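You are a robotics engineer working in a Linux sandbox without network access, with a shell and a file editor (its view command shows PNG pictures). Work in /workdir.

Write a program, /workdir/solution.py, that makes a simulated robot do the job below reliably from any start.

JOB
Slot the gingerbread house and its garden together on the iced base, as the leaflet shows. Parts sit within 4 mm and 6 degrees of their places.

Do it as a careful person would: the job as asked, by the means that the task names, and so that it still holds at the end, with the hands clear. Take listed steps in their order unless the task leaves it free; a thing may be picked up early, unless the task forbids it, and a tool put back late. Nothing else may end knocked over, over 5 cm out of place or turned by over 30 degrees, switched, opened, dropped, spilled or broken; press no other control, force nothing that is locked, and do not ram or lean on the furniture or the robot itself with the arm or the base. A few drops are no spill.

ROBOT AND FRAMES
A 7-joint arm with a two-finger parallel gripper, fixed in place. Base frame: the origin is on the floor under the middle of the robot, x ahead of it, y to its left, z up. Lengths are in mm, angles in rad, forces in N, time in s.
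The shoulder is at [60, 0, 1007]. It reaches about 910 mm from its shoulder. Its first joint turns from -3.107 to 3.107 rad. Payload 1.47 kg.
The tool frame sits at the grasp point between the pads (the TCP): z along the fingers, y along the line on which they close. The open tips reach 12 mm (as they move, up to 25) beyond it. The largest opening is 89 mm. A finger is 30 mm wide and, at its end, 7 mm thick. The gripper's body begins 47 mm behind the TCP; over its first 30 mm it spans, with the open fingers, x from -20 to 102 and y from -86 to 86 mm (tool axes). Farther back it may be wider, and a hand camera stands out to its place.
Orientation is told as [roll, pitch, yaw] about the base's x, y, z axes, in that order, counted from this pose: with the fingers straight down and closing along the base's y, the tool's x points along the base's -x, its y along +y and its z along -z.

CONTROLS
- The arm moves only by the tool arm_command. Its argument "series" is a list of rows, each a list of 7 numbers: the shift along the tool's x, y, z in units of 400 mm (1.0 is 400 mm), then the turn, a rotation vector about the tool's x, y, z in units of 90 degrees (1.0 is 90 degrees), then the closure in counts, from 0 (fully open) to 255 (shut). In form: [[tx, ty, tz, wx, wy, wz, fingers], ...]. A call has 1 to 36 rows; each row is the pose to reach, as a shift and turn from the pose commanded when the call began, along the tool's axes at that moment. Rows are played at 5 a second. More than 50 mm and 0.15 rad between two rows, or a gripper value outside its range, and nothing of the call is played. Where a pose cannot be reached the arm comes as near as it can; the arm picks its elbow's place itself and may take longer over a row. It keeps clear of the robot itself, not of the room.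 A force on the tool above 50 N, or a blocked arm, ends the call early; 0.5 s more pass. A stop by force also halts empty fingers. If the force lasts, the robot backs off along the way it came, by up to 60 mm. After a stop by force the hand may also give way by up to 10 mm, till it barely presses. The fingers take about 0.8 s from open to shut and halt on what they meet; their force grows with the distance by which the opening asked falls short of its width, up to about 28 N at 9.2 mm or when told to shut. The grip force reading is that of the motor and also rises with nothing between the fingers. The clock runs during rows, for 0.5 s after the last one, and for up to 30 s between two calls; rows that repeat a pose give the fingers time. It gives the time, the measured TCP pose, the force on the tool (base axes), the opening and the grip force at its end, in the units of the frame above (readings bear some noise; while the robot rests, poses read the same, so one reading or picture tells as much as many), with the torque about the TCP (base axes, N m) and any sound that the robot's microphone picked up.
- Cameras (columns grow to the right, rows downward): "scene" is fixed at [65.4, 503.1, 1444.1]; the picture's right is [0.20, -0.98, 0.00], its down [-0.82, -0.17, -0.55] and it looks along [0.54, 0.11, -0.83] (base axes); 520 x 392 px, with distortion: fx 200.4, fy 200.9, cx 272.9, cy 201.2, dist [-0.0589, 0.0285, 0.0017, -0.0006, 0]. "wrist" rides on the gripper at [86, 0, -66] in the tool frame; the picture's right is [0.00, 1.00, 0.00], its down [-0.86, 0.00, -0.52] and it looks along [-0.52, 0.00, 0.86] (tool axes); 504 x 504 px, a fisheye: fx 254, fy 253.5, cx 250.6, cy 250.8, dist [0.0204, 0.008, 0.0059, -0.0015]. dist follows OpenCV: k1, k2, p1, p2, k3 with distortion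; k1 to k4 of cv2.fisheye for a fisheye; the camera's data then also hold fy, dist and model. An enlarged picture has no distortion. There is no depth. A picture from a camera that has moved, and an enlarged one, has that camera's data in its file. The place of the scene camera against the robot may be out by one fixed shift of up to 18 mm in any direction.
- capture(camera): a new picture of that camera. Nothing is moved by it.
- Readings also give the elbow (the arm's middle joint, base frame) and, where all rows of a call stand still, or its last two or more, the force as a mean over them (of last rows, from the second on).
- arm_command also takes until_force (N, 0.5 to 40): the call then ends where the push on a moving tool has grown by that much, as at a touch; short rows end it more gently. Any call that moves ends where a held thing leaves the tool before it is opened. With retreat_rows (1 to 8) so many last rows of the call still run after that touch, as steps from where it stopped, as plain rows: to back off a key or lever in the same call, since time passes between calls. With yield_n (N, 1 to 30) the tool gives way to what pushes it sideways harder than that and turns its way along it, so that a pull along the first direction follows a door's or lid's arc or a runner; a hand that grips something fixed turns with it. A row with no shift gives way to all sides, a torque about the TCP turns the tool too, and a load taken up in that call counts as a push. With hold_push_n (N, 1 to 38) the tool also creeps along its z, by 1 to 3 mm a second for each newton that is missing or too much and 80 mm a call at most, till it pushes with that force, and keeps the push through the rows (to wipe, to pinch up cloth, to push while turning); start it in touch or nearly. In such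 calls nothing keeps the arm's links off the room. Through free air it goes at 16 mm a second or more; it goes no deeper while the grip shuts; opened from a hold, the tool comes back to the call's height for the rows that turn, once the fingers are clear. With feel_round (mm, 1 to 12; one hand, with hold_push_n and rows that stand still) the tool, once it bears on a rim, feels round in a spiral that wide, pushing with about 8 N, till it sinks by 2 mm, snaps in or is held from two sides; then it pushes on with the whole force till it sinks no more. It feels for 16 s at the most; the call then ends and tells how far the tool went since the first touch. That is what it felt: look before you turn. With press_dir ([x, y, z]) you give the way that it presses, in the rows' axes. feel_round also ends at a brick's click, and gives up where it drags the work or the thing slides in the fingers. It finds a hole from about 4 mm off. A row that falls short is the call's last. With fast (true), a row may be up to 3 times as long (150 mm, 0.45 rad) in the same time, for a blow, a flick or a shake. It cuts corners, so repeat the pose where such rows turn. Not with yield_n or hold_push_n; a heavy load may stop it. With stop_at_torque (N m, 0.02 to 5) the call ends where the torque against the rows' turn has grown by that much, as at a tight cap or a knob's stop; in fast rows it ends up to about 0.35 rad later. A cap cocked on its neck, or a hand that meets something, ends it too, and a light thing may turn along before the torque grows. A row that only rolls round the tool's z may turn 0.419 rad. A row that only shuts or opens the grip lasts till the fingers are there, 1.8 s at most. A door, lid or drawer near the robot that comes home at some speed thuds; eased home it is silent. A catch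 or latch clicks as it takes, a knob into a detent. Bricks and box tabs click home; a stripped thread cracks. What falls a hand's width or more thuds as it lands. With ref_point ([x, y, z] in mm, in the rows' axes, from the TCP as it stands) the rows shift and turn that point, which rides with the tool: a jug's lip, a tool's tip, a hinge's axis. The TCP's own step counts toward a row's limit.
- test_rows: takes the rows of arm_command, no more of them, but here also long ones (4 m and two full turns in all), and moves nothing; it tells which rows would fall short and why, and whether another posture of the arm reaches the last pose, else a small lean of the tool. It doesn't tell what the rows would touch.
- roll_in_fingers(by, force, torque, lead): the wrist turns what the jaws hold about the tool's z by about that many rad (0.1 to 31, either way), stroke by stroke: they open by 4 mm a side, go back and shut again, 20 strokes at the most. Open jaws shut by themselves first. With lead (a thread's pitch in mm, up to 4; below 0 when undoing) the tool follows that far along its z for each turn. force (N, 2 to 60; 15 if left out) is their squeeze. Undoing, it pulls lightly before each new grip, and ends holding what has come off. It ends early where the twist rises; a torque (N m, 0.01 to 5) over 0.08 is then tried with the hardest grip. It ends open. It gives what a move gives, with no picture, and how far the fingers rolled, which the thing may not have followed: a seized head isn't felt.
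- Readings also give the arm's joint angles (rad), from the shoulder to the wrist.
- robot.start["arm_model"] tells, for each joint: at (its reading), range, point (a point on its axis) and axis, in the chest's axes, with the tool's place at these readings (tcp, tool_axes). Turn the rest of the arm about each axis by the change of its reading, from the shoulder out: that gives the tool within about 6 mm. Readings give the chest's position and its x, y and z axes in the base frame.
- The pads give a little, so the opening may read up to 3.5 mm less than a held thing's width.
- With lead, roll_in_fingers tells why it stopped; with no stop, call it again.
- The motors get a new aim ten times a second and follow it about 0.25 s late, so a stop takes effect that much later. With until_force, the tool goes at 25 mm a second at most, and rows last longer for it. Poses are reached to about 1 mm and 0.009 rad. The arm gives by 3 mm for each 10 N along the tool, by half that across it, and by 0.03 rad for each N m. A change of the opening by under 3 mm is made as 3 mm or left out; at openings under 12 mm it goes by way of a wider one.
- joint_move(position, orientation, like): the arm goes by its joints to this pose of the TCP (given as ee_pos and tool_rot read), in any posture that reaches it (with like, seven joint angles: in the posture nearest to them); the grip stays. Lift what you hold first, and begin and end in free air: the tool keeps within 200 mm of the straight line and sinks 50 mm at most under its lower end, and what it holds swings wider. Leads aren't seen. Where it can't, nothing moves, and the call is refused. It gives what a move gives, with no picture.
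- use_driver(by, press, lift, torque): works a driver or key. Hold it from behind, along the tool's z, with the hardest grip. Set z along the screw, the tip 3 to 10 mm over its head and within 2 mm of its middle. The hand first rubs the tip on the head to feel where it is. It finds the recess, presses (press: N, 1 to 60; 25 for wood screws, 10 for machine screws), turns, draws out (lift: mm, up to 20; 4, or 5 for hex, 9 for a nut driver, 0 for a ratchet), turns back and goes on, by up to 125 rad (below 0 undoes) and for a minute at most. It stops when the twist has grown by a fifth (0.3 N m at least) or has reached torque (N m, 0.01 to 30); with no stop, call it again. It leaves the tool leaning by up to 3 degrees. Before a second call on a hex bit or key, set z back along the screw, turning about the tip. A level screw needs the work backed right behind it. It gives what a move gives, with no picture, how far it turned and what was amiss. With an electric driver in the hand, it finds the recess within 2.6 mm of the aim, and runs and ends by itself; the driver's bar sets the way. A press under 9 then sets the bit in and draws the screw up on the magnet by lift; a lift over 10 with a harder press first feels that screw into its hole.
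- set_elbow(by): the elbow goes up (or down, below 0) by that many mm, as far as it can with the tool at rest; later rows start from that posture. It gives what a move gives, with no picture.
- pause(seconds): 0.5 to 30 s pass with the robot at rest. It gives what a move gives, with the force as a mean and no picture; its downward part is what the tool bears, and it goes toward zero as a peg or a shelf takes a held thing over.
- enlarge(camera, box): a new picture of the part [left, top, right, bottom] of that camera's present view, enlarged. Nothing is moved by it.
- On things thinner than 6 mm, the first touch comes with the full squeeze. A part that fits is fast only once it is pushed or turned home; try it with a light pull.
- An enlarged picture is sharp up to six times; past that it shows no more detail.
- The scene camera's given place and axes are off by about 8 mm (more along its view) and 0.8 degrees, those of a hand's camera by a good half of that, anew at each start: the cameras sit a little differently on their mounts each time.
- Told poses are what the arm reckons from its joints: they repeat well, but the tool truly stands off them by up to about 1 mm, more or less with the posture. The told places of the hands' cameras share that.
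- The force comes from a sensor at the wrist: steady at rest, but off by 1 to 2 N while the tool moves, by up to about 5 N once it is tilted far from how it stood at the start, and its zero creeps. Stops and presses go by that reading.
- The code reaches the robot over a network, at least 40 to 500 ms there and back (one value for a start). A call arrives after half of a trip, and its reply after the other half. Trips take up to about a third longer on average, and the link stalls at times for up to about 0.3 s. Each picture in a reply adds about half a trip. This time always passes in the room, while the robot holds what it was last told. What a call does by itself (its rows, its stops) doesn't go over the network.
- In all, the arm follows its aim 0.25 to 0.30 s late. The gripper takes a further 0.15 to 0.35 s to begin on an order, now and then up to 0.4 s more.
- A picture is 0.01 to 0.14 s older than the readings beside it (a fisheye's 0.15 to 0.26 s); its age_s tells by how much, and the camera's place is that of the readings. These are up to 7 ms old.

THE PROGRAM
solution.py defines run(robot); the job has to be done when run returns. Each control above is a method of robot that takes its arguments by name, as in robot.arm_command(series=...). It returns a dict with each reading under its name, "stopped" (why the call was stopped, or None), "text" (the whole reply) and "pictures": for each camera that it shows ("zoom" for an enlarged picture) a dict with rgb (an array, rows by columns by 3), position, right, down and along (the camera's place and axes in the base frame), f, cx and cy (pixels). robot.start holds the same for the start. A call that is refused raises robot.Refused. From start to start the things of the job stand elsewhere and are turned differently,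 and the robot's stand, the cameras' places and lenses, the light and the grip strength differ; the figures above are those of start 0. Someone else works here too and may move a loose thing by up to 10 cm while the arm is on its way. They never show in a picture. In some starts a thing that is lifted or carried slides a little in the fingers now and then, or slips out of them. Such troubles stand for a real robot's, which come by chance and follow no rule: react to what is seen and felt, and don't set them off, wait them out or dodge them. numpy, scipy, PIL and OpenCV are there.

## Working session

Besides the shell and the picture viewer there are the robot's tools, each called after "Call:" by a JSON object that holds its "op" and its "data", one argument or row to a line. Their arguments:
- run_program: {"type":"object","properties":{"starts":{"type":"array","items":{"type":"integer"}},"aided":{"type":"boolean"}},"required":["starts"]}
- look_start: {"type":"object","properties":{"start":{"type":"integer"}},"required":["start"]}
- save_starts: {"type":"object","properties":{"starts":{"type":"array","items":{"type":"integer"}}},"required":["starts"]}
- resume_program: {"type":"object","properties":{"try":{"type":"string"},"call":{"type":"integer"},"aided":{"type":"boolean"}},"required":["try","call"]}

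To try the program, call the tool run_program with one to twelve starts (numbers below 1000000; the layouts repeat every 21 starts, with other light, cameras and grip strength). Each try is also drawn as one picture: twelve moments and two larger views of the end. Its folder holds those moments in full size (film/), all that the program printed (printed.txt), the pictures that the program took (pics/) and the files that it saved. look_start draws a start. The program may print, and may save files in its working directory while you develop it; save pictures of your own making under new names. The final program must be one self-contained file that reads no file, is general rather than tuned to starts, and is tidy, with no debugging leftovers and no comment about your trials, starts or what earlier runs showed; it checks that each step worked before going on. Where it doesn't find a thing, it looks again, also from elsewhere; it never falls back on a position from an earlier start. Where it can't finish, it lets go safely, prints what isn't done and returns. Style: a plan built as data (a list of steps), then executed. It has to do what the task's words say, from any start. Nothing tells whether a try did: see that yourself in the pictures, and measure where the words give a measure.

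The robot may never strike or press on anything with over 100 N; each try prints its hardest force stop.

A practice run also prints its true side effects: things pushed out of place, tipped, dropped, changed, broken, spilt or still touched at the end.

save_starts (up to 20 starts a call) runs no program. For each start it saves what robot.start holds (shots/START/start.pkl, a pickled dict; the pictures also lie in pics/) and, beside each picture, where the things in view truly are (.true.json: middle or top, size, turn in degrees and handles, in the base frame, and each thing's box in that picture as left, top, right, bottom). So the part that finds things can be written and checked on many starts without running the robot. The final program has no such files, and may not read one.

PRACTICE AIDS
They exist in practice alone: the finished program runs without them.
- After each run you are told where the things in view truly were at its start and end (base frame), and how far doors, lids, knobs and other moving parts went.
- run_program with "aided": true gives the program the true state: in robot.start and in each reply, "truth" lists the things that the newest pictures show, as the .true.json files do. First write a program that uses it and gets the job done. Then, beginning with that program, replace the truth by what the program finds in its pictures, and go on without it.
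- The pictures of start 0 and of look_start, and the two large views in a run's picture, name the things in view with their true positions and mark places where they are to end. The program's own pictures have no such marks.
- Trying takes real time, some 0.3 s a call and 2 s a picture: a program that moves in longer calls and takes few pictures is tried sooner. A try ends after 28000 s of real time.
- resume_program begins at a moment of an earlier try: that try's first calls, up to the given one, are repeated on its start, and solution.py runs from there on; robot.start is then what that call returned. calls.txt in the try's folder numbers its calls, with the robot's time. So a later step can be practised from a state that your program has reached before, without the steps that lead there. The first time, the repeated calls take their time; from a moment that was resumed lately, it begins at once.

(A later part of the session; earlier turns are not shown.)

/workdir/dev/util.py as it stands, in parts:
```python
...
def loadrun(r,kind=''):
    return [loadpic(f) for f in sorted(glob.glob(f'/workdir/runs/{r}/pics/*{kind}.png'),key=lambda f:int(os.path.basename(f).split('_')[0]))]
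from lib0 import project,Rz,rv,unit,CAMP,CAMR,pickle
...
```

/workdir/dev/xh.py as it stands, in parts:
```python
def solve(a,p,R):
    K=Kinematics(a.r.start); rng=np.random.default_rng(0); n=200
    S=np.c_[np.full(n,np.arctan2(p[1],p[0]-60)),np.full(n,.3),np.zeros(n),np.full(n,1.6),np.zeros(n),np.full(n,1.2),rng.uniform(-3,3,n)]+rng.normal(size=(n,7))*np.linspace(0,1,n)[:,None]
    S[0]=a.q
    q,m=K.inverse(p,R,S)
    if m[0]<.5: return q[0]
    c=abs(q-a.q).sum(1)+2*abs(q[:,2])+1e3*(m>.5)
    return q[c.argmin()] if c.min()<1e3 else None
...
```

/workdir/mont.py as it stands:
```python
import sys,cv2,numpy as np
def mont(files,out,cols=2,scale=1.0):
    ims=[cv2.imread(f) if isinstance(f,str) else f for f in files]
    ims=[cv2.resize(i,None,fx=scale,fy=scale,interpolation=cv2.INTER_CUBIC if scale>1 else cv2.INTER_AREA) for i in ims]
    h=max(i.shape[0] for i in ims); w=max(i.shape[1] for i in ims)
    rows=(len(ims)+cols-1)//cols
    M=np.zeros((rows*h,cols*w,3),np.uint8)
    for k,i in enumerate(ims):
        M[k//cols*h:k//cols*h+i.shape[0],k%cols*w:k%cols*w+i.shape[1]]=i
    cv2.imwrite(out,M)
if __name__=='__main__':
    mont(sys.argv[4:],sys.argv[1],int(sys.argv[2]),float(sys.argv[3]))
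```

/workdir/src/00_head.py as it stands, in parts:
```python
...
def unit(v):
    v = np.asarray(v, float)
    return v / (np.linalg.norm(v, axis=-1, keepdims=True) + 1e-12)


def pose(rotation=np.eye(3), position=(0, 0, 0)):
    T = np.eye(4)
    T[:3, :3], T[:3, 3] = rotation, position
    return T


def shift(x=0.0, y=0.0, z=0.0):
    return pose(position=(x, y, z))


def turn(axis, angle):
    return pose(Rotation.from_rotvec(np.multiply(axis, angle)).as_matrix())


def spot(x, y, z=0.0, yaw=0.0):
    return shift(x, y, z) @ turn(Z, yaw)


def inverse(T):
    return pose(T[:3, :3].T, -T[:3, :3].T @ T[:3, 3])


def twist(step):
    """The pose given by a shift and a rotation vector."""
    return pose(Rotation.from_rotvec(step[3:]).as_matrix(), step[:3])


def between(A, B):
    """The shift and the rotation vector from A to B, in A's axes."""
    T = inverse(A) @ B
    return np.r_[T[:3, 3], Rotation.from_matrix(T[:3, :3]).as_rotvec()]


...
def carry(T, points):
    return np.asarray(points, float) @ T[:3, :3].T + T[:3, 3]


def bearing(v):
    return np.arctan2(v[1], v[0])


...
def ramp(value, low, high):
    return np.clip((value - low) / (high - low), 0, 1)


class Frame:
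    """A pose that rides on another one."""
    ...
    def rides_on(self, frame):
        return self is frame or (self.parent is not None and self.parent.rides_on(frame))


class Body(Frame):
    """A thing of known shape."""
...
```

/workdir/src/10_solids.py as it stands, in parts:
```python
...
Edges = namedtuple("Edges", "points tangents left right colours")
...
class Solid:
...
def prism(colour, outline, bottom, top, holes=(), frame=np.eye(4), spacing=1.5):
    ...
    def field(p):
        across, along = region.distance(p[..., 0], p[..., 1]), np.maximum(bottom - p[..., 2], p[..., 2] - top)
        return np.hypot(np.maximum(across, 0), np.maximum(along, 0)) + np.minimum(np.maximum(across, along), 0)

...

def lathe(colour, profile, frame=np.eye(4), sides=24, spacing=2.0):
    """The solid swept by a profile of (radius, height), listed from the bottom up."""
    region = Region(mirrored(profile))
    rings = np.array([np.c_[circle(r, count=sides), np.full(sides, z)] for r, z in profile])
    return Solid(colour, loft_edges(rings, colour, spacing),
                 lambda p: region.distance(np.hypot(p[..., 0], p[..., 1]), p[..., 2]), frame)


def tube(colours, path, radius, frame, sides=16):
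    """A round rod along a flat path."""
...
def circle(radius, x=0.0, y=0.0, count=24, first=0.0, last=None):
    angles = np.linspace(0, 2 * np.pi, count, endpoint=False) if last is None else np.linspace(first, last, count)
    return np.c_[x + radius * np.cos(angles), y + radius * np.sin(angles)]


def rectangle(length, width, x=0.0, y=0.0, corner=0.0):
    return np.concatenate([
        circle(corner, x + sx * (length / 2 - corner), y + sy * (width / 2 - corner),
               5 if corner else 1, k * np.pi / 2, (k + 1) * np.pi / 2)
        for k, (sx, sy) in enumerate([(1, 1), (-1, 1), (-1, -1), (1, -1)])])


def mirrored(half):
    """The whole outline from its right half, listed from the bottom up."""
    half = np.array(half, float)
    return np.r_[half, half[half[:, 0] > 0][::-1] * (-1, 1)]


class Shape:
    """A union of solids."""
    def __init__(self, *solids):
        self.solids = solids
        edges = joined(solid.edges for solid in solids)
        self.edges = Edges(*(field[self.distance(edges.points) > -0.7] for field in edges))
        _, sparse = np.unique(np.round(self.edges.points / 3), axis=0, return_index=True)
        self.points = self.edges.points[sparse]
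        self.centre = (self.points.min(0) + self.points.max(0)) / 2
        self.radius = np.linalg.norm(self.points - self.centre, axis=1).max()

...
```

View /workdir/v/a.png

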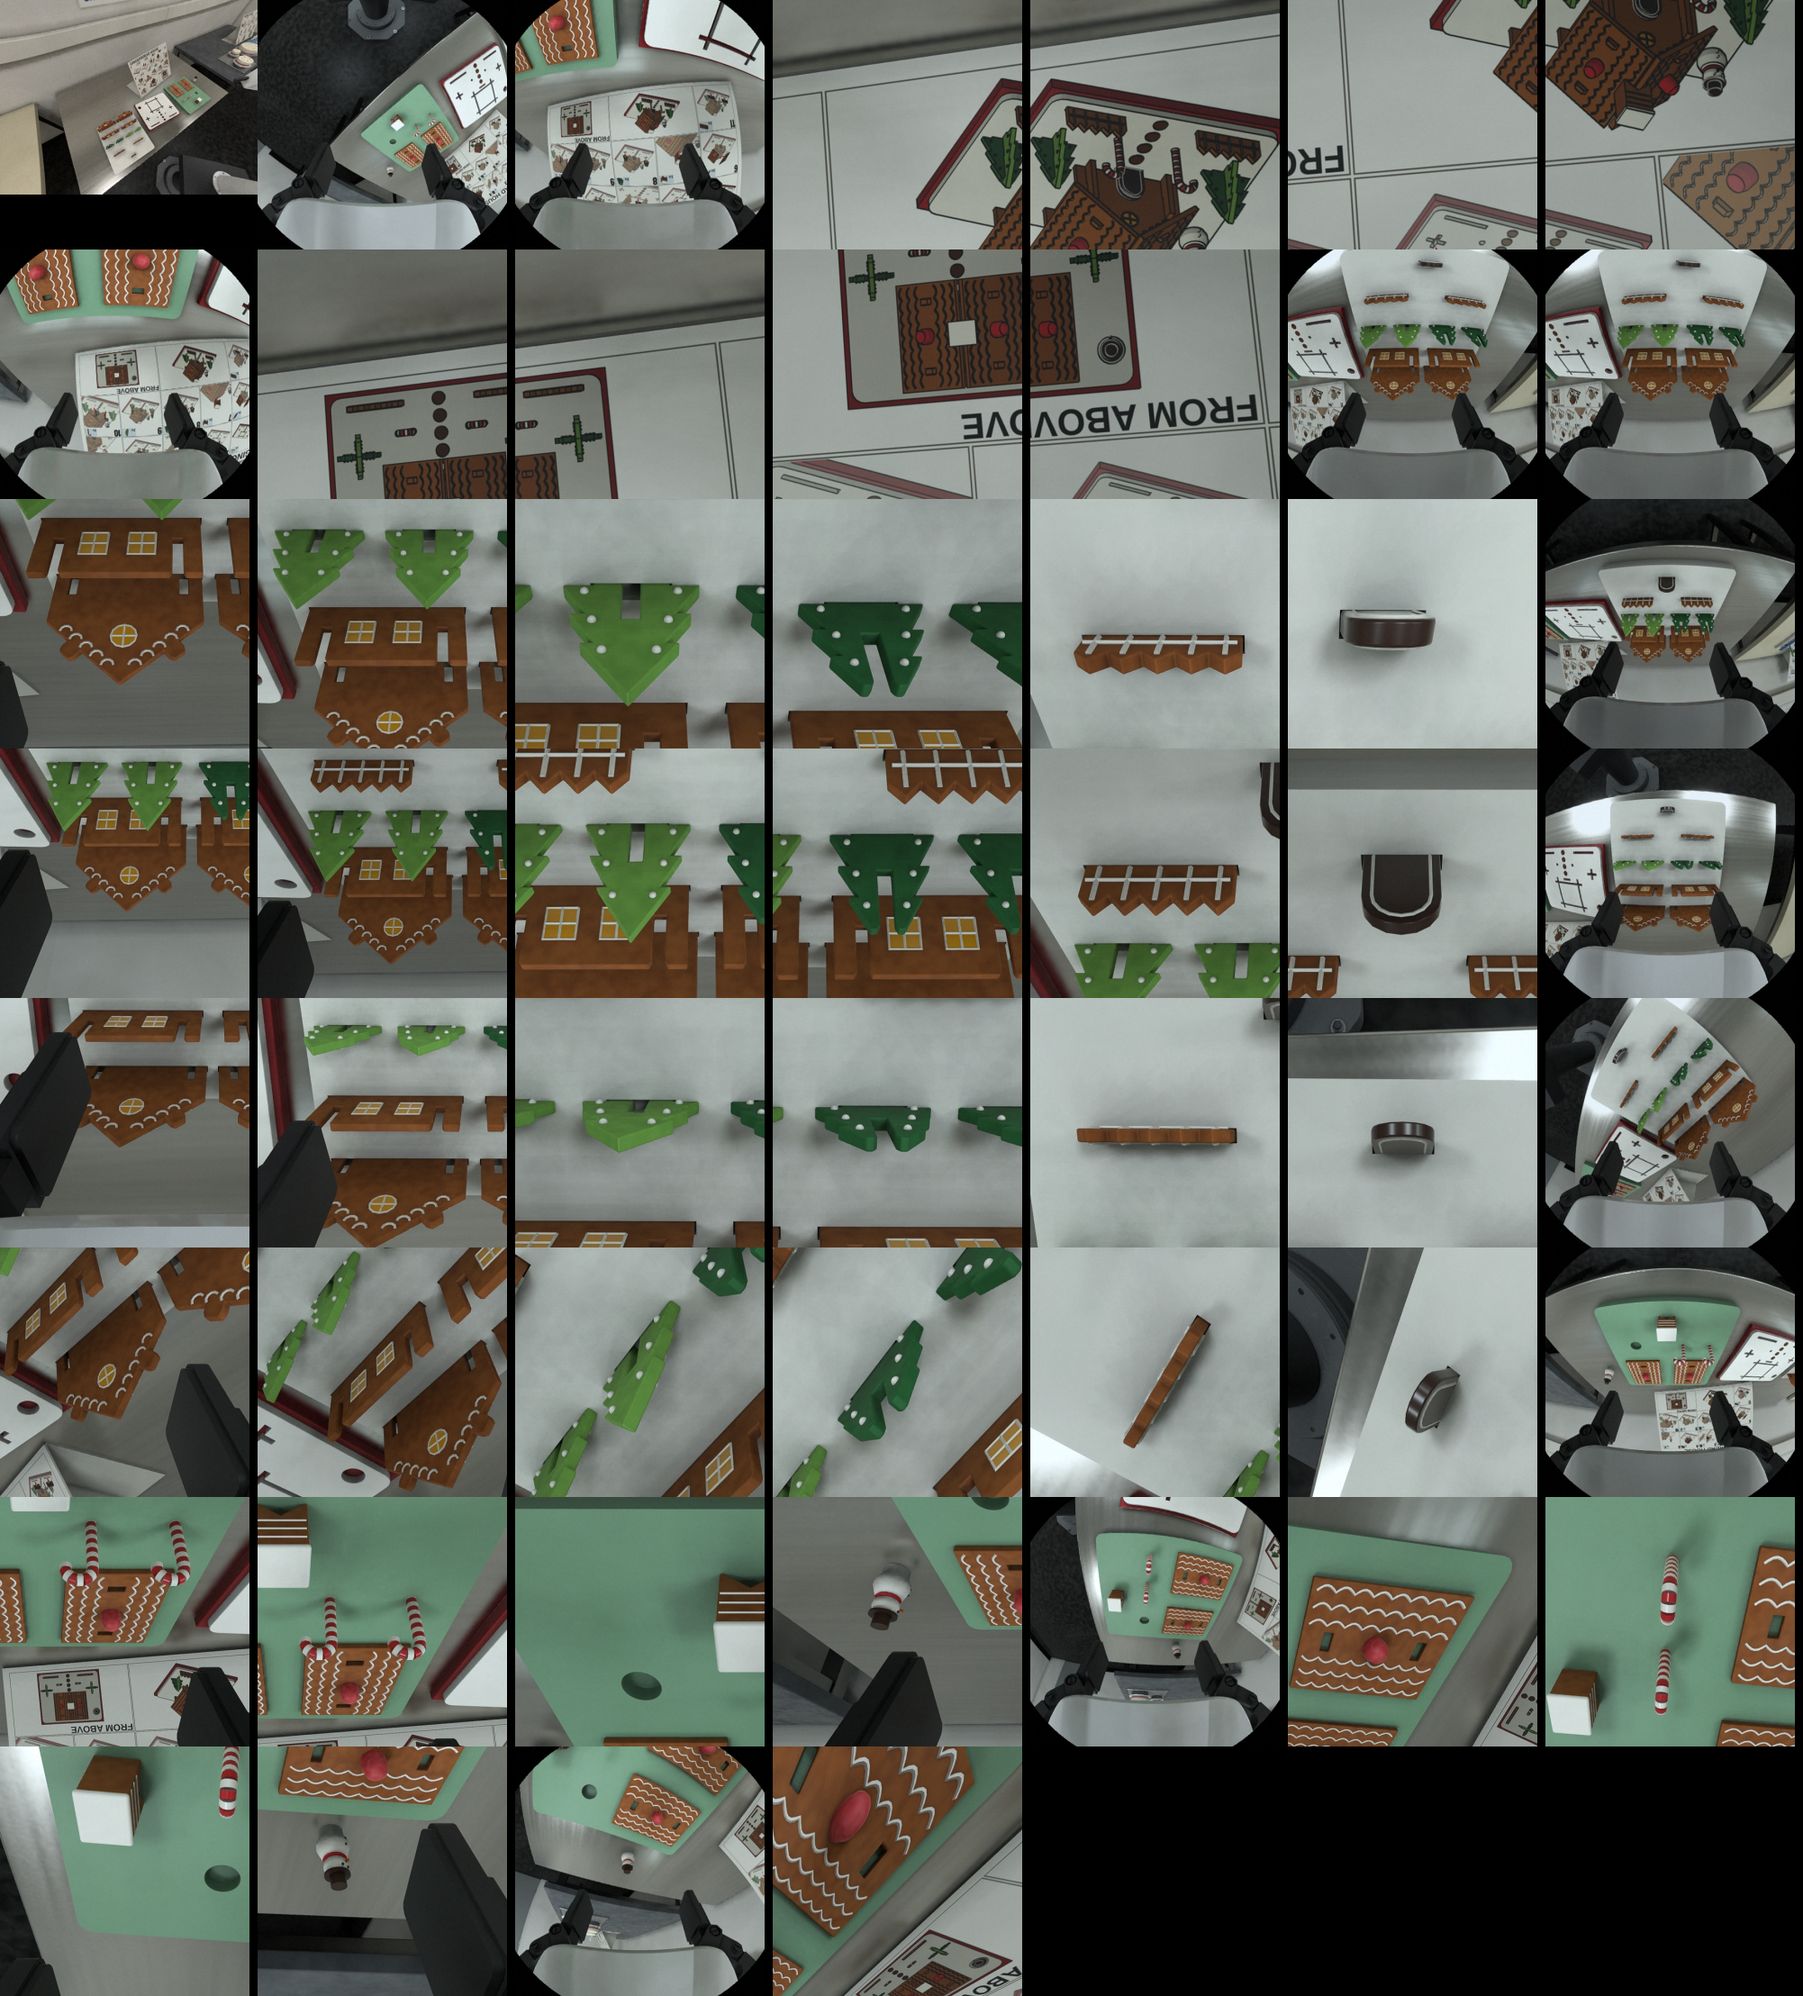

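```bash
cd /workdir/src
cat > 20_shapes.py <<'EOF'
# ---------------------------------------------------------------------------------------------
# The kit, and the hand
# ---------------------------------------------------------------------------------------------

BROWN, CHOCOLATE, DARK_GREEN, LIGHT_GREEN, RED, WHITE, MINT, ORANGE, PLAIN = range(9)

THICK = 6.0
PLAY = 1.2
BOARD = 20.0
DEPTH = 11.5
SLOPE = np.arctan(0.8)
UPRIGHT = turn(X, np.pi / 2)
SIDEWAYS = pose(np.c_[Y, Z, X])


def plate(colour, half):
    """A flat part that stands on the origin, along x."""
    return Shape(prism(colour, mirrored(half), -THICK / 2, THICK / 2, frame=UPRIGHT))


def slot(length, x, y):
    return rectangle(length + 1.6, THICK + PLAY, x, y)


def slot_across(length, x, y):
    return rectangle(THICK + PLAY, length + 1.6, x, y)


def iced_base():
    holes = [slot(30, 0, -12), circle(12.25, -112, 70), slot(120, 0, 0), slot(120, 0, 80)]
    for side in (-1, 1):
        holes += [slot_across(112, 45 * side, 40), slot(70, 78 * side, -94), circle(4.5, 34 * side, -58),
                  slot(30, 102 * side, -35), slot_across(30, 102 * side, -35)]
    return Shape(prism(WHITE, rectangle(268, 218, corner=15), -DEPTH, 0, holes, spacing=2.5),
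                 prism(RED, rectangle(280, 230), -BOARD, -DEPTH, spacing=5),
                 *(prism(BROWN, circle(8, 0, -32 - 21 * k), 0, 0.8) for k in range(4)))


def candy_cane():
    path = np.r_[[(0, z) for z in np.arange(0, 52, 2)], circle(10, 10, 52, 15, np.pi, -0.5)]
    return Shape(tube(np.full(len(path), RED), path, 4, UPRIGHT))


def sugar_snowman():
    return Shape(
        lathe(WHITE, [(11.5, 0), (11.5, 10), (14, 12.5), (15, 16.5), (14.2, 21.5), (12, 26), (9.5, 29)]),
        lathe(RED, [(10.2, 29), (10.8, 30.5), (10.2, 32)]),
        lathe(WHITE, [(9, 32), (10.6, 35), (11, 38), (10.4, 41.5), (8.5, 45)]),
        lathe(CHOCOLATE, [(11.5, 45), (11.5, 47)]),
        lathe(CHOCOLATE, [(7, 47), (7, 58)]),
        lathe(ORANGE, [(1.3, 10), (1.3, 15)], shift(z=38) @ UPRIGHT, 12, 0.7))


TREE = [(15, 0), (15, 11.5), (27, 12), (17, 31), (22.5, 31), (12, 49), (17, 49)]
WALL = plate(BROWN, [(56, 0), (56, 62), (45, 62), (43.6, 59), (43.6, 31), (36.4, 31), (36.4, 59), (35, 62)])
GABLE = plate(BROWN, [(40, 0), (41.4, 3), (41.4, 32), (48.6, 32), (48.6, 3), (50, 0), (60, 0), (60, 60),
                      (40.5, 75.6), (46.5, 83.2), (36, 91.5), (29.5, 84.4), (0, 108)])
DOOR = plate(CHOCOLATE, np.r_[[(15, 0)], circle(15, 0, 34, 8, 0, np.pi / 2).round(6)])
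FENCE = plate(BROWN, [(35, 0), (35, 30), (28, 36), (21, 30), (14, 36), (7, 30), (0, 36)])
DARK_TREE = plate(DARK_GREEN, TREE + [(6.3, 66), (5, 66), (3.6, 63), (3.6, 33)])
LIGHT_TREE = plate(LIGHT_GREEN, [(3.6, 35), (3.6, 3), (5, 0)] + TREE + [(0, 76)])
ROOF = Shape(prism(BROWN, rectangle(90, 124), 0, THICK, [rectangle(16, 8, 0, y) for y in (-40, 40)]),
             lathe(RED, [(9, 6), (9, 18), (8, 21.5), (5, 23.5), (0.5, 24)]))
CHIMNEY = Shape(prism(BROWN, mirrored([(0, 12), (15, 0), (15, 37)]), -13, 13, frame=UPRIGHT),
                prism(WHITE, rectangle(32, 28, corner=1), 37, 40.5))
CANE = candy_cane()
SNOWMAN = sugar_snowman()
BASE = iced_base()
RACK = Shape(prism(WHITE, rectangle(260, 300, 0, -115, 12), -BOARD, 0, spacing=4))
TRAY = Shape(prism(MINT, rectangle(250, 300, 0, -65, 12), -BOARD, 0, [circle(12.25, 70, -113)], spacing=4))
LEAFLET = Shape(prism(WHITE, rectangle(364, 345, 0, 172.5), -2, 0, frame=turn(X, 65 * DEG), spacing=6))
TABLE = Shape(prism(PLAIN, rectangle(2400, 2400), -40, 0, spacing=2400))


def fingertip(opening):
    return np.interp(opening, [22, 47, 70, 89], [25, 23.5, 19, 12])


@lru_cache(maxsize=None)
def hand(opening):
    """The gripper, the hand camera and the wrist, in the tool frame."""
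    pad, tip = opening / 2, fingertip(opening)
    knuckle = np.interp(opening, [0, 22, 47, 89], [53, 62, 73, 86])
    solids = [prism(PLAIN, mirrored([(25, -52), (38, -110), (38, -165)]), -54, 54, frame=UPRIGHT, spacing=3),
              prism(PLAIN, rectangle(24, 30, -47), -125, -82, spacing=3),
              lathe(PLAIN, [(46, -300), (46, -165)], spacing=6)]
    for side in (-1, 1):
        links = [(pad + 2, tip - 40), (pad + 14, tip - 40), (pad + 22, tip - 46), (knuckle, tip - 63),
                 (knuckle, tip - 80), (pad + 2, tip - 80)]
        solids += [prism(PLAIN, rectangle(30, 7, 0, side * (pad + 3.5)), tip - 40, tip, spacing=3),
                   prism(PLAIN, rectangle(20, 7, 0, side * (pad + 10.5)), tip - 45, tip - 8, spacing=3),
                   prism(PLAIN, np.multiply(links, (side, 1)), -15, 15, frame=SIDEWAYS, spacing=3)]
    camera = prism(PLAIN, [(30, -135), (30, -100), (74, -66), (100, -62), (111, -75), (111, -110)], -18, 18,
                   frame=UPRIGHT, spacing=3)
    return Shape(*solids), Shape(*solids, camera)


EOF
cat > 30_views.py <<'EOF'
# ---------------------------------------------------------------------------------------------
# Pictures
# ---------------------------------------------------------------------------------------------

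def likeness(colour, pixels):
    """How much white-balanced pixels, with white near 1, look like one of the kit's colours."""
    top, bottom = pixels.max(-1), pixels.min(-1)
    red, green, blue = np.moveaxis(pixels, -1, 0)
    hue = np.arctan2(np.sqrt(3) * (green - blue), 2 * red - green - blue) / DEG
    strength = (top - bottom) / (top + 0.05)

    def tinted(low, high, least, soft=5):
        return ramp(hue, low - soft, low) * ramp(-hue, -high - soft, -high) * ramp(strength, 0.6 * least, least)

    if colour == BROWN:
        return tinted(13, 36, 0.33)
    if colour == ORANGE:
        return tinted(20, 45, 0.5)
    if colour == RED:
        return tinted(-14, 6, 0.4)
    if colour == LIGHT_GREEN:
        return tinted(72, 108, 0.35, 8)
    if colour == DARK_GREEN:
        return tinted(120, 160, 0.45, 8)
    if colour == MINT:
        return tinted(115, 165, 0.13, 12) * ramp(-strength, -0.55, -0.42) * ramp(top, 0.2, 0.35)
    if colour == CHOCOLATE:
        return ramp(-top, -0.5, -0.35)
    return ramp(-strength, -0.2, -0.1) * ramp(top, 0.35, 0.55)


class Camera(Frame):
    """Where a camera sits, and the gains that take out its colour cast."""

    def __init__(self, local):
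        super().__init__(local)
        self.gains = np.ones(3)


def told_pose(picture):
    axes = np.c_[picture["right"], picture["down"], picture["along"]]
    return pose(Rotation.from_matrix(axes).as_matrix(), picture["position"])


class View:
    """A picture, with the camera that took it, what carried that camera, and the hand as it was."""

    def __init__(self, picture, camera, carrier, hand_body):
        self.picture, self.camera, self.carrier, self.hand = picture, camera, carrier, hand_body
        self.height, self.width = picture["rgb"].shape[:2]
        self.focus = np.array([picture["f"], picture.get("fy", picture["f"])])
        self.middle = np.array([picture["cx"], picture["cy"]])
        self.balance()

    def balance(self):
        pixels = self.picture["rgb"] * self.camera.gains
        self.pixels = (pixels / max(np.percentile(pixels.min(-1), 85), 110)).astype(np.float32)

    @property
    def pose(self):
        return self.carrier.pose @ self.camera.local

    def project(self, points):
        x, y, z = np.moveaxis(carry(inverse(self.pose), points), -1, 0)
        model, k = self.picture.get("model"), self.picture.get("dist")
        if model == "fisheye":
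            radius = np.hypot(x, y) + 1e-9
            angle = np.arctan2(radius, z)
            bent = angle * np.polyval([k[3], k[2], k[1], k[0], 1], np.minimum(angle, 1.5) ** 2) / radius
            a, b = x * bent, y * bent
        else:
            a, b = x / np.maximum(z, 1e-3), y / np.maximum(z, 1e-3)
        if model == "radial":
            square = np.minimum(a * a + b * b, 9)
            bent = np.maximum(np.polyval([k[4], k[1], k[0], 1], square), 0.8)
            a, b = (a * bent + 2 * k[2] * a * b + k[3] * (square + 2 * a * a),
                    b * bent + 2 * k[3] * a * b + k[2] * (square + 2 * b * b))
        return np.stack([a, b], -1) * self.focus + self.middle

    def shows(self, places, border=2.0):
        inside = ((places > border) & (places < np.array([self.width, self.height]) - 1 - border)).all(-1)
        if self.picture.get("model") == "fisheye":
            inside &= np.linalg.norm(places - self.middle, axis=-1) < 275
        return inside

    def sample(self, places, image=None):
        places = np.clip(places, -10, 1000).astype(np.float32)
        return cv2.remap(self.pixels if image is None else image, places[..., 0], places[..., 1],
                         cv2.INTER_LINEAR, borderMode=cv2.BORDER_REPLICATE)

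    def trace(self, points, bodies):
        """How far the rays to the points go, and the colour of what they meet."""
        origin = self.pose[:3, 3]
        rays = unit(points - origin)
        depth, colour = np.full(len(rays), np.inf), np.full(len(rays), -1)
        for body in list(bodies) + [self.hand]:
            T = body.pose
            for solid in body.shape.solids:
                hit = solid.hit(carry(inverse(T), origin), rays @ T[:3, :3], 1.5 if body is self.hand else 0)
                colour[hit < depth] = solid.colour
                depth = np.minimum(depth, hit)
        return depth, colour


EOF
cat > 40_fit.py <<'EOF'
# ---------------------------------------------------------------------------------------------
# Measuring poses by fitting outlines to pictures
# ---------------------------------------------------------------------------------------------

def freedom(shifts, degrees):
    """How far a frame may be off, along and about its own axes."""
    return np.r_[np.broadcast_to(shifts, 3), np.broadcast_to(degrees, 3) * DEG] + 1e-6


class Outline:
    """The part of a body's outline that a view should show, and where the picture has it."""

    def __init__(self, view, body, scenery):
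        self.view, self.body = view, body
        T, edges, eye = body.pose, body.shape.edges, view.pose[:3, 3]
        rays = unit(edges.points - carry(inverse(T), eye))
        left, right = (edges.left * rays).sum(1), (edges.right * rays).sum(1)
        across = np.cross(edges.tangents, rays)
        keep = (left * right < 0) & (np.linalg.norm(across, axis=1) > 0.25) & (edges.colours != PLAIN)
        keep &= view.shows(view.project(carry(T, edges.points)), 6)
        outward = unit(across * np.sign((across * (edges.left + edges.right)).sum(1))[:, None])[keep]
        points, colours = edges.points[keep], edges.colours[keep]
        distance = np.linalg.norm(carry(T, points) - eye, axis=1)
        depth, behind = view.trace(carry(T, points + 0.8 * outward), scenery)
        clear = (depth > distance + 1) & ((behind != colours) | (colours == WHITE))
        clear &= (behind != PLAIN) | (colours != CHOCOLATE)
        depth, _ = view.trace(carry(T, points - 0.8 * outward), [b for b in scenery if b is not body])
        clear &= depth > distance - 1
        self.points, self.outward, self.colours = points[clear], outward[clear], colours[clear]
        self.tangents = edges.tangents[keep][clear]
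        self.places = self.normals = self.scales = self.weights = None

    def search(self, reach):
        """Looks for each edge point in the picture, up to reach mm to either side."""
        view, T = self.view, self.body.pose
        places = view.project(carry(T, self.points))
        along = unit(view.project(carry(T, self.points + 0.1 * self.tangents)) - places)
        normals = along[:, ::-1] * (1, -1)
        scales = ((view.project(carry(T, self.points + 0.1 * self.outward)) - places) * normals).sum(1) / 0.1
        normals, scales = normals * np.sign(scales)[:, None], np.abs(scales)
        span = np.clip(reach * scales, 1.5, 70)
        offsets = np.arange(-np.ceil(span.max()) - 6, np.ceil(span.max()) + 6.1, 0.5)
        line = places[:, None] + offsets[:, None] * normals[:, None]
        profile = sum(view.sample(line + k * along[:, None]) for k in (-1, 0, 1)) / 3
        slope = np.linalg.norm(gaussian_filter1d(profile, 1.6, axis=1, order=1), axis=2)
        like = np.zeros(slope.shape)
        for colour in np.unique(self.colours):
            like[self.colours == colour] = likeness(colour, profile[self.colours == colour])
        brightness = profile.min(2)
        inner = np.where((offsets < 0) & (offsets > -span[:, None] - 6), brightness, 0).max(1, keepdims=True)
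        like *= np.where(self.colours[:, None] == WHITE, ramp(brightness / (inner + 0.01), 0.65, 0.85), 1)
        like = uniform_filter1d(like, 4, axis=1)
        peak = (slope >= np.roll(slope, 1, 1)) & (slope > np.roll(slope, -1, 1))
        score = peak * ramp(slope, 0.008, 0.05) * np.roll(like, 5, 1) * (1 - np.roll(like, -6, 1))
        score *= (np.abs(offsets) <= span[:, None]) * view.shows(line, 3)
        best = np.argmax(score * (1 - 0.6 * (offsets / span[:, None]) ** 2), 1).clip(1, len(offsets) - 2)
        rows = np.arange(len(best))
        before, at, after = (slope[rows, best + k] for k in (-1, 0, 1))
        found = offsets[best] + 0.25 * np.clip((before - after) / (before - 2 * at + after - 1e-9), -1, 1)
        self.places, self.normals, self.scales = places + found[:, None] * normals, normals, scales + 1e-6
        self.weights = ramp(score[rows, best], 0.08, 0.5)

    def misses(self):
        """By how many pixels each edge point misses, and how that changes as the point shifts."""
        points = carry(self.body.pose, self.points)
        places = self.view.project(points + np.r_[np.zeros((1, 3)), 0.01 * np.eye(3)][:, None])
        offsets = ((places - self.places) * self.normals).sum(2)
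        return points, offsets[0], (offsets[1:] - offsets[0]).T / 0.01

    def matched(self):
        return self.weights * (np.abs(self.misses()[1]) < 0.6 + 0.45 * self.scales)


class Fit:
    """Moves the free frames till the bodies' outlines lie on the edges in the views."""

    def __init__(self, views, bodies, free, scenery, reach, priors=None):
        self.free = free
        self.priors = {frame: frame.local for frame in free} | (priors or {})
        self.outlines, self.information = [], None
        reaches = [reach * 0.55 ** k for k in range(8) if reach * 0.55 ** k > 0.8] + [0.7, 0.7]
        for k, reach in enumerate(reaches):
            if k % 2 == 0:
                outlines = [Outline(view, body, scenery) for view in views for body in bodies]
                self.outlines = [outline for outline in outlines if len(outline.points) > 3]
            for outline in self.outlines:
                outline.search(reach)
            for tolerance in (0.6, 0.3, 0.2, 0.15):
                self.improve(reach * tolerance)

    def improve(self, tolerance):
        frames = list(self.free)
        stiffness = np.concatenate([self.free[frame] ** -2 for frame in frames])
        information = np.diag(stiffness)
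        pull = stiffness * np.concatenate([between(self.priors[frame], frame.local) for frame in frames])
        for outline in self.outlines:
            points, misses, slopes = outline.misses()
            rates = np.zeros((len(points), len(frames), 6))
            for k, frame in enumerate(frames):
                view = outline.view
                sign = outline.body.rides_on(frame) - (view.carrier.rides_on(frame) or frame is view.camera)
                if sign:
                    T = view.pose if frame is view.camera else frame.pose
                    rates[:, k] = sign * np.c_[slopes @ T[:3, :3], np.cross(points - T[:3, 3], slopes) @ T[:3, :3]]
            rates = rates.reshape(len(points), -1)
            weights = outline.weights / (1 + (misses / (0.3 + tolerance * outline.scales)) ** 2) ** 2
            weights = weights / (0.7 + 0.2 * outline.scales) ** 2
            information += rates.T @ (weights[:, None] * rates)
            pull += rates.T @ (weights * misses)
        for frame, step in zip(frames, np.linalg.solve(information, -pull).reshape(-1, 6)):
            frame.local = frame.local @ twist(step)
        self.information = information

    def support(self, body, view=None):
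        """How many of the body's edge points were found in their place, and what share that is."""
        matches = [outline.matched() for outline in self.outlines
                   if outline.body is body and view in (None, outline.view)]
        matches = np.concatenate(matches + [[0]])
        return matches.sum(), matches.mean()

    def spread(self, frame):
        """How far off the frame may still be."""
        k = 6 * list(self.free).index(frame)
        return np.sqrt(np.diag(np.linalg.inv(self.information))[k:k + 6])


EOF
cd /workdir
cat > dev/S.py <<'EOF'
"""offline helpers on top of the sources"""
import glob,sys,os,json,pickle,time
for _f in sorted(glob.glob('/workdir/src/[0-9]*.py')): exec(compile(open(_f).read(),_f,'exec'),globals())
sys.path.insert(0,'/workdir')
from mont import mont
np.set_printoptions(precision=2,suppress=True,linewidth=200)
def loadpic(f):
    d=json.load(open(f[:-4]+'.json'))
    for k in ('position','right','down','along','dist'):
        if k in d: d[k]=np.array(d[k],float)
    d['rgb']=cv2.imread(f)[...,::-1].copy(); d['file']=f; return d
def loadrun(r,kind=''):
    return [loadpic(f) for f in sorted(glob.glob(f'/workdir/runs/{r}/pics/*{kind}.png'),key=lambda f:int(os.path.basename(f).split('_')[0]))]
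MOUNT0=pose(Rotation.from_matrix(np.array([[0,1,0],[-0.8557,0,-0.5175],[-0.5175,0,0.8557]]).T).as_matrix(),[86.15,0.1,-66.4])
def wview(pic,cam,w=89):
    tool=Frame(told_pose(pic)@inverse(MOUNT0)); return View(pic,cam,tool,Body('hand',hand(int(round(w)))[0],np.eye(4),tool))
def draw(view,outlines,s=1.0):
    im=cv2.resize(np.ascontiguousarray(view.picture['rgb'][...,::-1]),None,fx=s,fy=s,interpolation=cv2.INTER_CUBIC)
    for o in outlines:
        if o.view is not view: continue
        u=view.project(carry(o.body.pose,o.points)); m=o.matched() if o.places is not None else np.zeros(len(u))
        for k,(p,g) in enumerate(zip(u,m)):
            cv2.circle(im,tuple(np.round(((p+.5)*s-.5)*4).astype(int).tolist()),4,(255,255,0) if g>.3 else (255,0,255),-1,cv2.LINE_AA,2)
    return im
def ortho(view,T,x0,x1,y0,y1,s):
    xs=np.arange(x0,x1,1/s)+.5/s; ys=np.arange(y1,y0,-1/s)-.5/s
    A,B=np.meshgrid(xs,ys); u=view.project(carry(T,np.stack([A,B,0*A],-1))).astype(np.float32)
    return cv2.remap(np.ascontiguousarray(view.picture['rgb'][...,::-1]),u[...,0],u[...,1],cv2.INTER_CUBIC)
def grid(im,x0,x1,y0,y1,s,step=10,lab=20):
    ov=im.copy()
    for x in range(int(np.ceil(x0/step))*step,int(x1)+1,step):
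        u=int(round((x-x0)*s-.5)); cv2.line(ov,(u,0),(u,im.shape[0]),(255,255,0),1)
    for y in range(int(np.ceil(y0/step))*step,int(y1)+1,step):
        v=int(round((y1-y)*s-.5)); cv2.line(ov,(0,v),(im.shape[1],v),(255,255,0),1)
    im=cv2.addWeighted(ov,0.3,im,0.7,0)
    for x in range(int(np.ceil(x0/lab))*lab,int(x1)+1,lab): cv2.putText(im,str(x),(int((x-x0)*s)+1,12),0,0.4,(0,255,255),1)
    for y in range(int(np.ceil(y0/lab))*lab,int(y1)+1,lab): cv2.putText(im,str(y),(1,int((y1-y)*s)-2),0,0.4,(0,255,255),1)
    return im
EOF
cat > dev/t1.py <<'EOF'
import time; t0=time.time()
exec(open('/workdir/dev/S.py').read()); print('load',time.time()-t0)
L=pickle.load(open('runs/003_start0/log.pkl','rb'))[14:]
cam=Camera(MOUNT0.copy()); base=Body('base',BASE,spot(436,403,760,-50*DEG))
V=[wview(l['pic'],cam) for l in L]
for i,v in enumerate(V): v.carrier=V[i//5*5].carrier
free={cam:freedom(6,.8),base:freedom([20,20,3],[.02,.02,5])}
for v in V[::5]: free[v.carrier]=freedom(.4,.06)
t0=time.time(); F=Fit(V,[base],free,[base],8); print(time.time()-t0)
print(between(MOUNT0,cam.local)*[1,1,1,57.3,57.3,57.3],base.position,bearing(base.pose[:3,0])/DEG,F.support(base),F.spread(cam))
mont([draw(v,F.outlines) for v in V[:8]],'v/a.png',4,1)
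pickle.dump((cam.local,base.local),open('v/cam0.pkl','wb'))
EOF
python3 dev/t1.py
```

```text
load 0.509934663772583
1.95035982131958
[ 2.51  3.76 -4.85  0.41  0.31  0.04] [436.57 402.15 759.44] -50.449164155025315 (np.float64(8992.893288951891), np.float64(0.887748597132467)) [0.49 0.71 0.85 0.   0.   0.  ]
```

View /workdir/v/a.png

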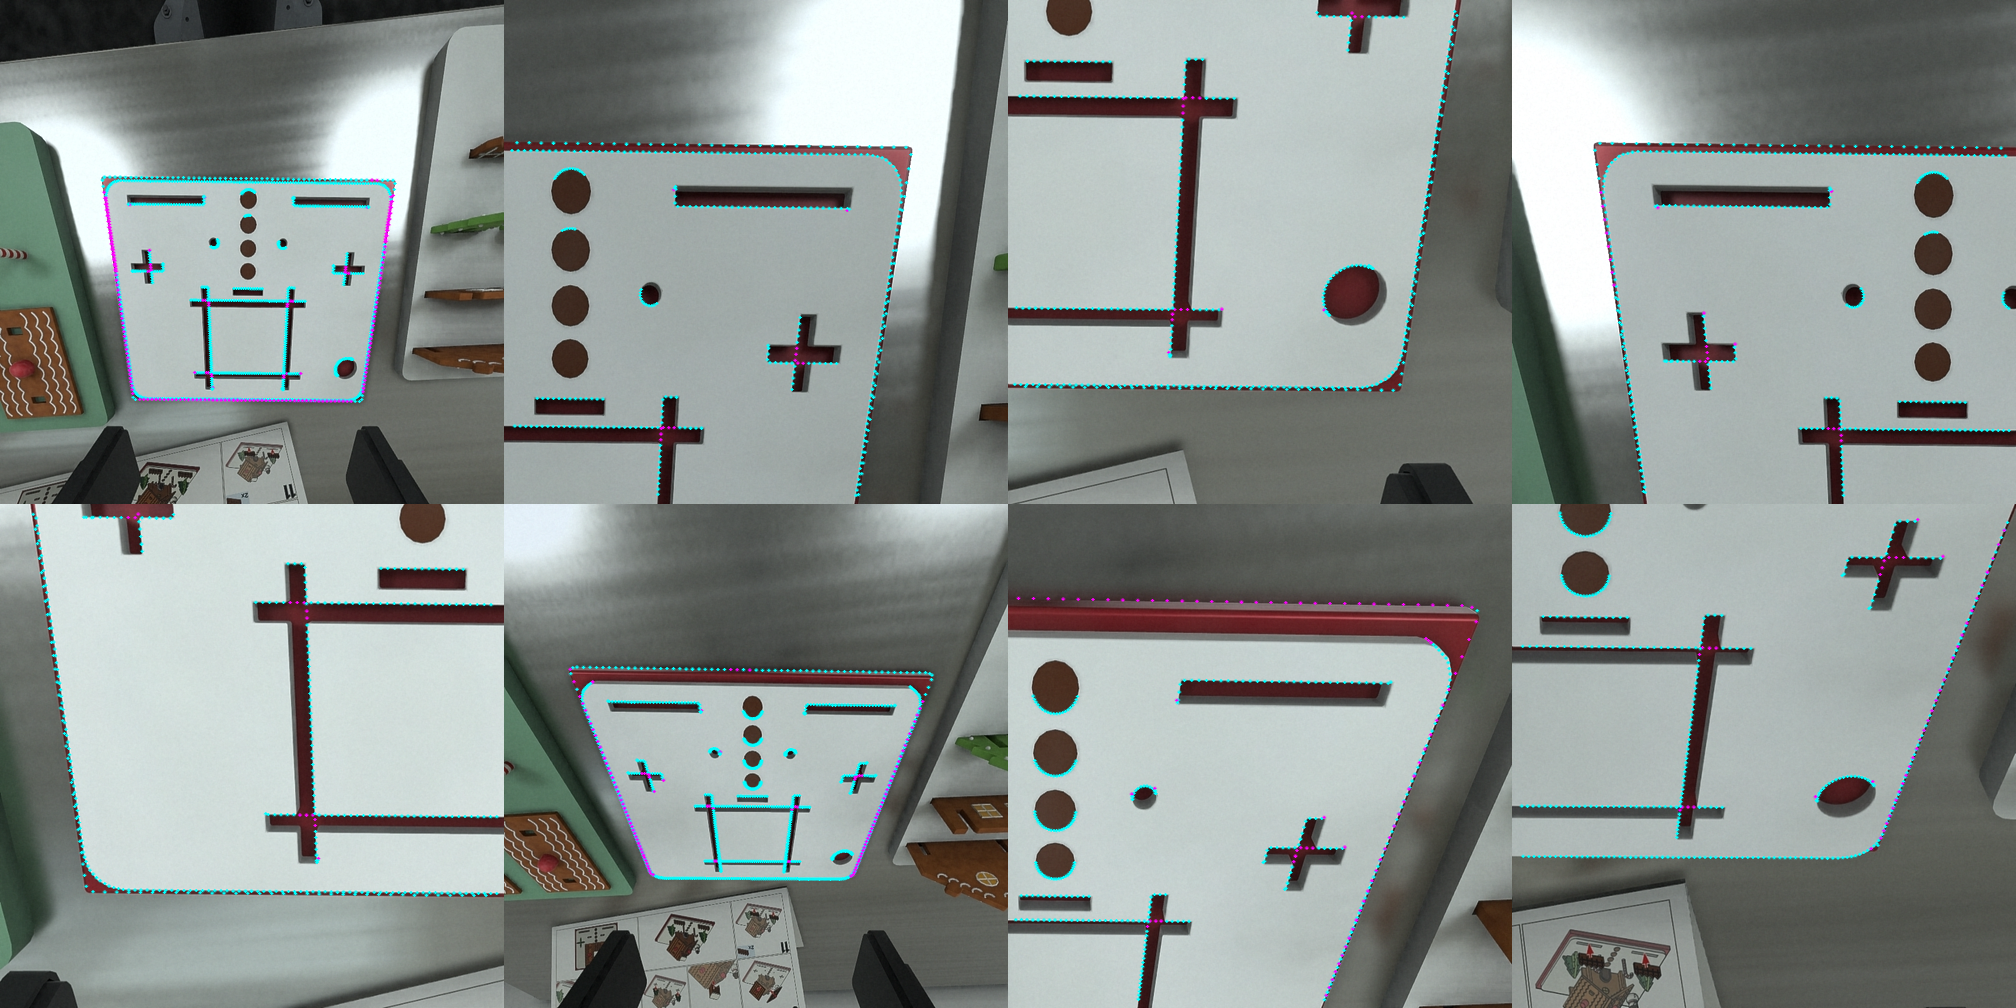

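```bash
cd /workdir; python3 - <<'EOF'
import re
def sub(f,a,b):
    s=open(f).read(); assert a in s,(f,a); open(f,'w').write(s.replace(a,b))
sub('src/10_solids.py','''def lathe(''','''def board(colour, outline, depth, holes=(), frame=np.eye(4), spacing=2.5):
    """A slab under z = 0, known by the rims of its top face."""
    solid = prism(colour, outline, -depth, 0, holes, spacing=spacing)
    rims = Edges(*(field[solid.edges.right[:, 2] > 0.9] for field in solid.edges))
    rims = rims._replace(left=0.01 * rims.left - Z)
    solid.edges = Edges(carry(frame, rims.points), *(v @ frame[:3, :3].T for v in rims[1:4]), rims.colours)
    solid.frame, solid.back = frame, inverse(frame)
    return solid


def lathe(''')
sub('src/10_solids.py','''        self.edges = Edges(*(field[self.distance(edges.points) > -0.7] for field in edges))
''','''        on_skin = np.abs(self.distance(edges.points)) < 0.7
        self.edges = Edges(*(field[on_skin] for field in edges))
''')
sub('src/20_shapes.py','''prism(WHITE, rectangle(268, 218, corner=15), -DEPTH, 0, holes, spacing=2.5),
                 prism(RED, rectangle(280, 230), -BOARD, -DEPTH, spacing=5),''','''board(WHITE, rectangle(268, 218, corner=15), DEPTH, holes, spacing=2),
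                 prism(PLAIN, rectangle(280, 230), -BOARD, -DEPTH, spacing=5),''')
sub('src/20_shapes.py','prism(WHITE, rectangle(260, 300, 0, -115, 12), -BOARD, 0, spacing=4)','board(WHITE, rectangle(260, 300, 0, -115, 12), BOARD)')
sub('src/20_shapes.py','prism(MINT, rectangle(250, 300, 0, -65, 12), -BOARD, 0, [circle(12.25, 70, -113)], spacing=4)','board(MINT, rectangle(250, 300, 0, -65, 12), BOARD, [circle(12.25, 70, -113)])')
sub('src/40_fit.py','depth > distance + 1','depth > distance - 1')
EOF
cat > dev/ed.py <<'EOF'
def sub(f,a,b,n=1):
    f='/workdir/src/'+f; s=open(f).read(); assert s.count(a)>=1,(f,a); assert n!=1 or s.count(a)==1,(f,a,s.count(a)); open(f,'w').write(s.replace(a,b))
EOF
python3 dev/t1.py
cat > dev/t2.py <<'EOF'
exec(open('/workdir/dev/S.py').read())
cl,bl=pickle.load(open('v/cam0.pkl','rb')); cam=Camera(cl); cam.gains=np.array([1.04,.98,.99])
L=loadrun('004_start0')
rack=Body('rack',RACK,spot(269.5,669,760,-47*DEG))
P=[Body(n,s,shift(x,y,-11.5),rack) for n,s,x,y in [('g1',GABLE,-66,0),('g2',GABLE,66,0),('w1',WALL,-66,-60),('w2',WALL,66,-60),('d1',DARK_TREE,-100,-120),('d2',DARK_TREE,-34,-120),('l1',LIGHT_TREE,34,-120),('l2',LIGHT_TREE,100,-120),('f1',FENCE,-66,-180),('f2',FENCE,66,-180),('door',DOOR,0,-235)]]
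V=[wview(l,cam) for l in L[13:41]]
for i,v in enumerate(V): v.carrier=V[i//7*7].carrier
free={rack:freedom([5,5,2],[.02,.02,2])}
for v in V[::7]: free[v.carrier]=freedom(.4,.06)
t0=time.time(); F=Fit(V,P,free,P+[rack],4); print(time.time()-t0,rack.position,bearing(rack.pose[:3,0])/DEG)
free={v.carrier:freedom(.4,.06) for v in V[::7]}|{p:freedom([.5,.5,.05],[1,.05,.3]) for p in P}
F=Fit(V,P,free,P+[rack],2)
for p in P: print(p.name,between(np.eye(4),p.local)*[1,1,1,57.3,57.3,57.3],np.array(F.support(p)))
pickle.dump((V,),open('/dev/null','wb')) if 0 else None
def face(p,vi,box,s):
    v=V[vi]; T=p.pose@shift(0,-3,0)@UPRIGHT; im=grid(ortho(v,T,*box,s),*box,s,5,10)
    for q in p.shape.edges.points[p.shape.edges.points[:,1]<-2.9]: cv2.circle(im,(int((q[0]-box[0])*s),int((box[3]-q[2])*s)),1,(255,0,255),-1)
    return im
if __name__=='__main__':
  mont([face(P[1],8,(-5,65,45,115),9.5),face(P[1],1,(-5,65,45,115),9.5),face(P[3],2,(-10,60,0,70),9.5),face(P[6],10,(-35,35,8,78),9.5),face(P[5],11,(-35,35,0,70),9.5),face(P[9],12,(-37,37,0,40),9),face(P[10],13,(-20,20,5,55),13),face(P[6],3,(-35,35,8,78),9.5),face(P[5],4,(-35,35,0,70),9.5)],'v/a.png',3,1)
EOF
python3 dev/t2.py
```

```text
load 0.4747786521911621
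2.4176573753356934
[ 2.54  4.14 -5.24  0.43  0.31  0.03] [436.5  402.12 759.95] -50.44286171190062 (np.float64(16042.452769381012), np.float64(0.973804344383939)) [0.46 0.69 0.83 0.   0.   0.  ]
4.145954608917236 [270.91 667.75 759.18] -47.13172221113684
g1 [-66.01   0.82 -11.52   0.59   0.01   0.02] [1195.88    0.76]
g2 [ 66.13   0.04 -11.52  -0.2   -0.01   0.47] [1944.15    0.75]
w1 [-66.11 -59.61 -11.51   0.36   0.     0.37] [1117.12    0.89]
w2 [ 66.12 -59.69 -11.48   0.07   0.04   0.18] [1881.31    0.92]
d1 [-100.16 -120.39  -11.5    -0.77    0.01   -0.06] [533.31   0.67]
d2 [ -34.06 -120.19  -11.46   -0.37    0.01   -0.22] [1284.92    0.78]
l1 [  34.12 -119.84  -11.48    0.06   -0.01   -0.01] [1768.34    0.88]
l2 [ 100.37 -119.91  -11.49    0.03    0.01    0.06] [1454.26    0.88]
f1 [ -66.11 -180.19  -11.51    0.3     0.     -0.08] [463.91   0.88]
f2 [  66.09 -180.1   -11.53   -0.05    0.     -0.14] [1024.93    0.96]
door [  -0.2  -235.19  -11.53   -0.13   -0.     -0.08] [409.24   0.8 ]
```

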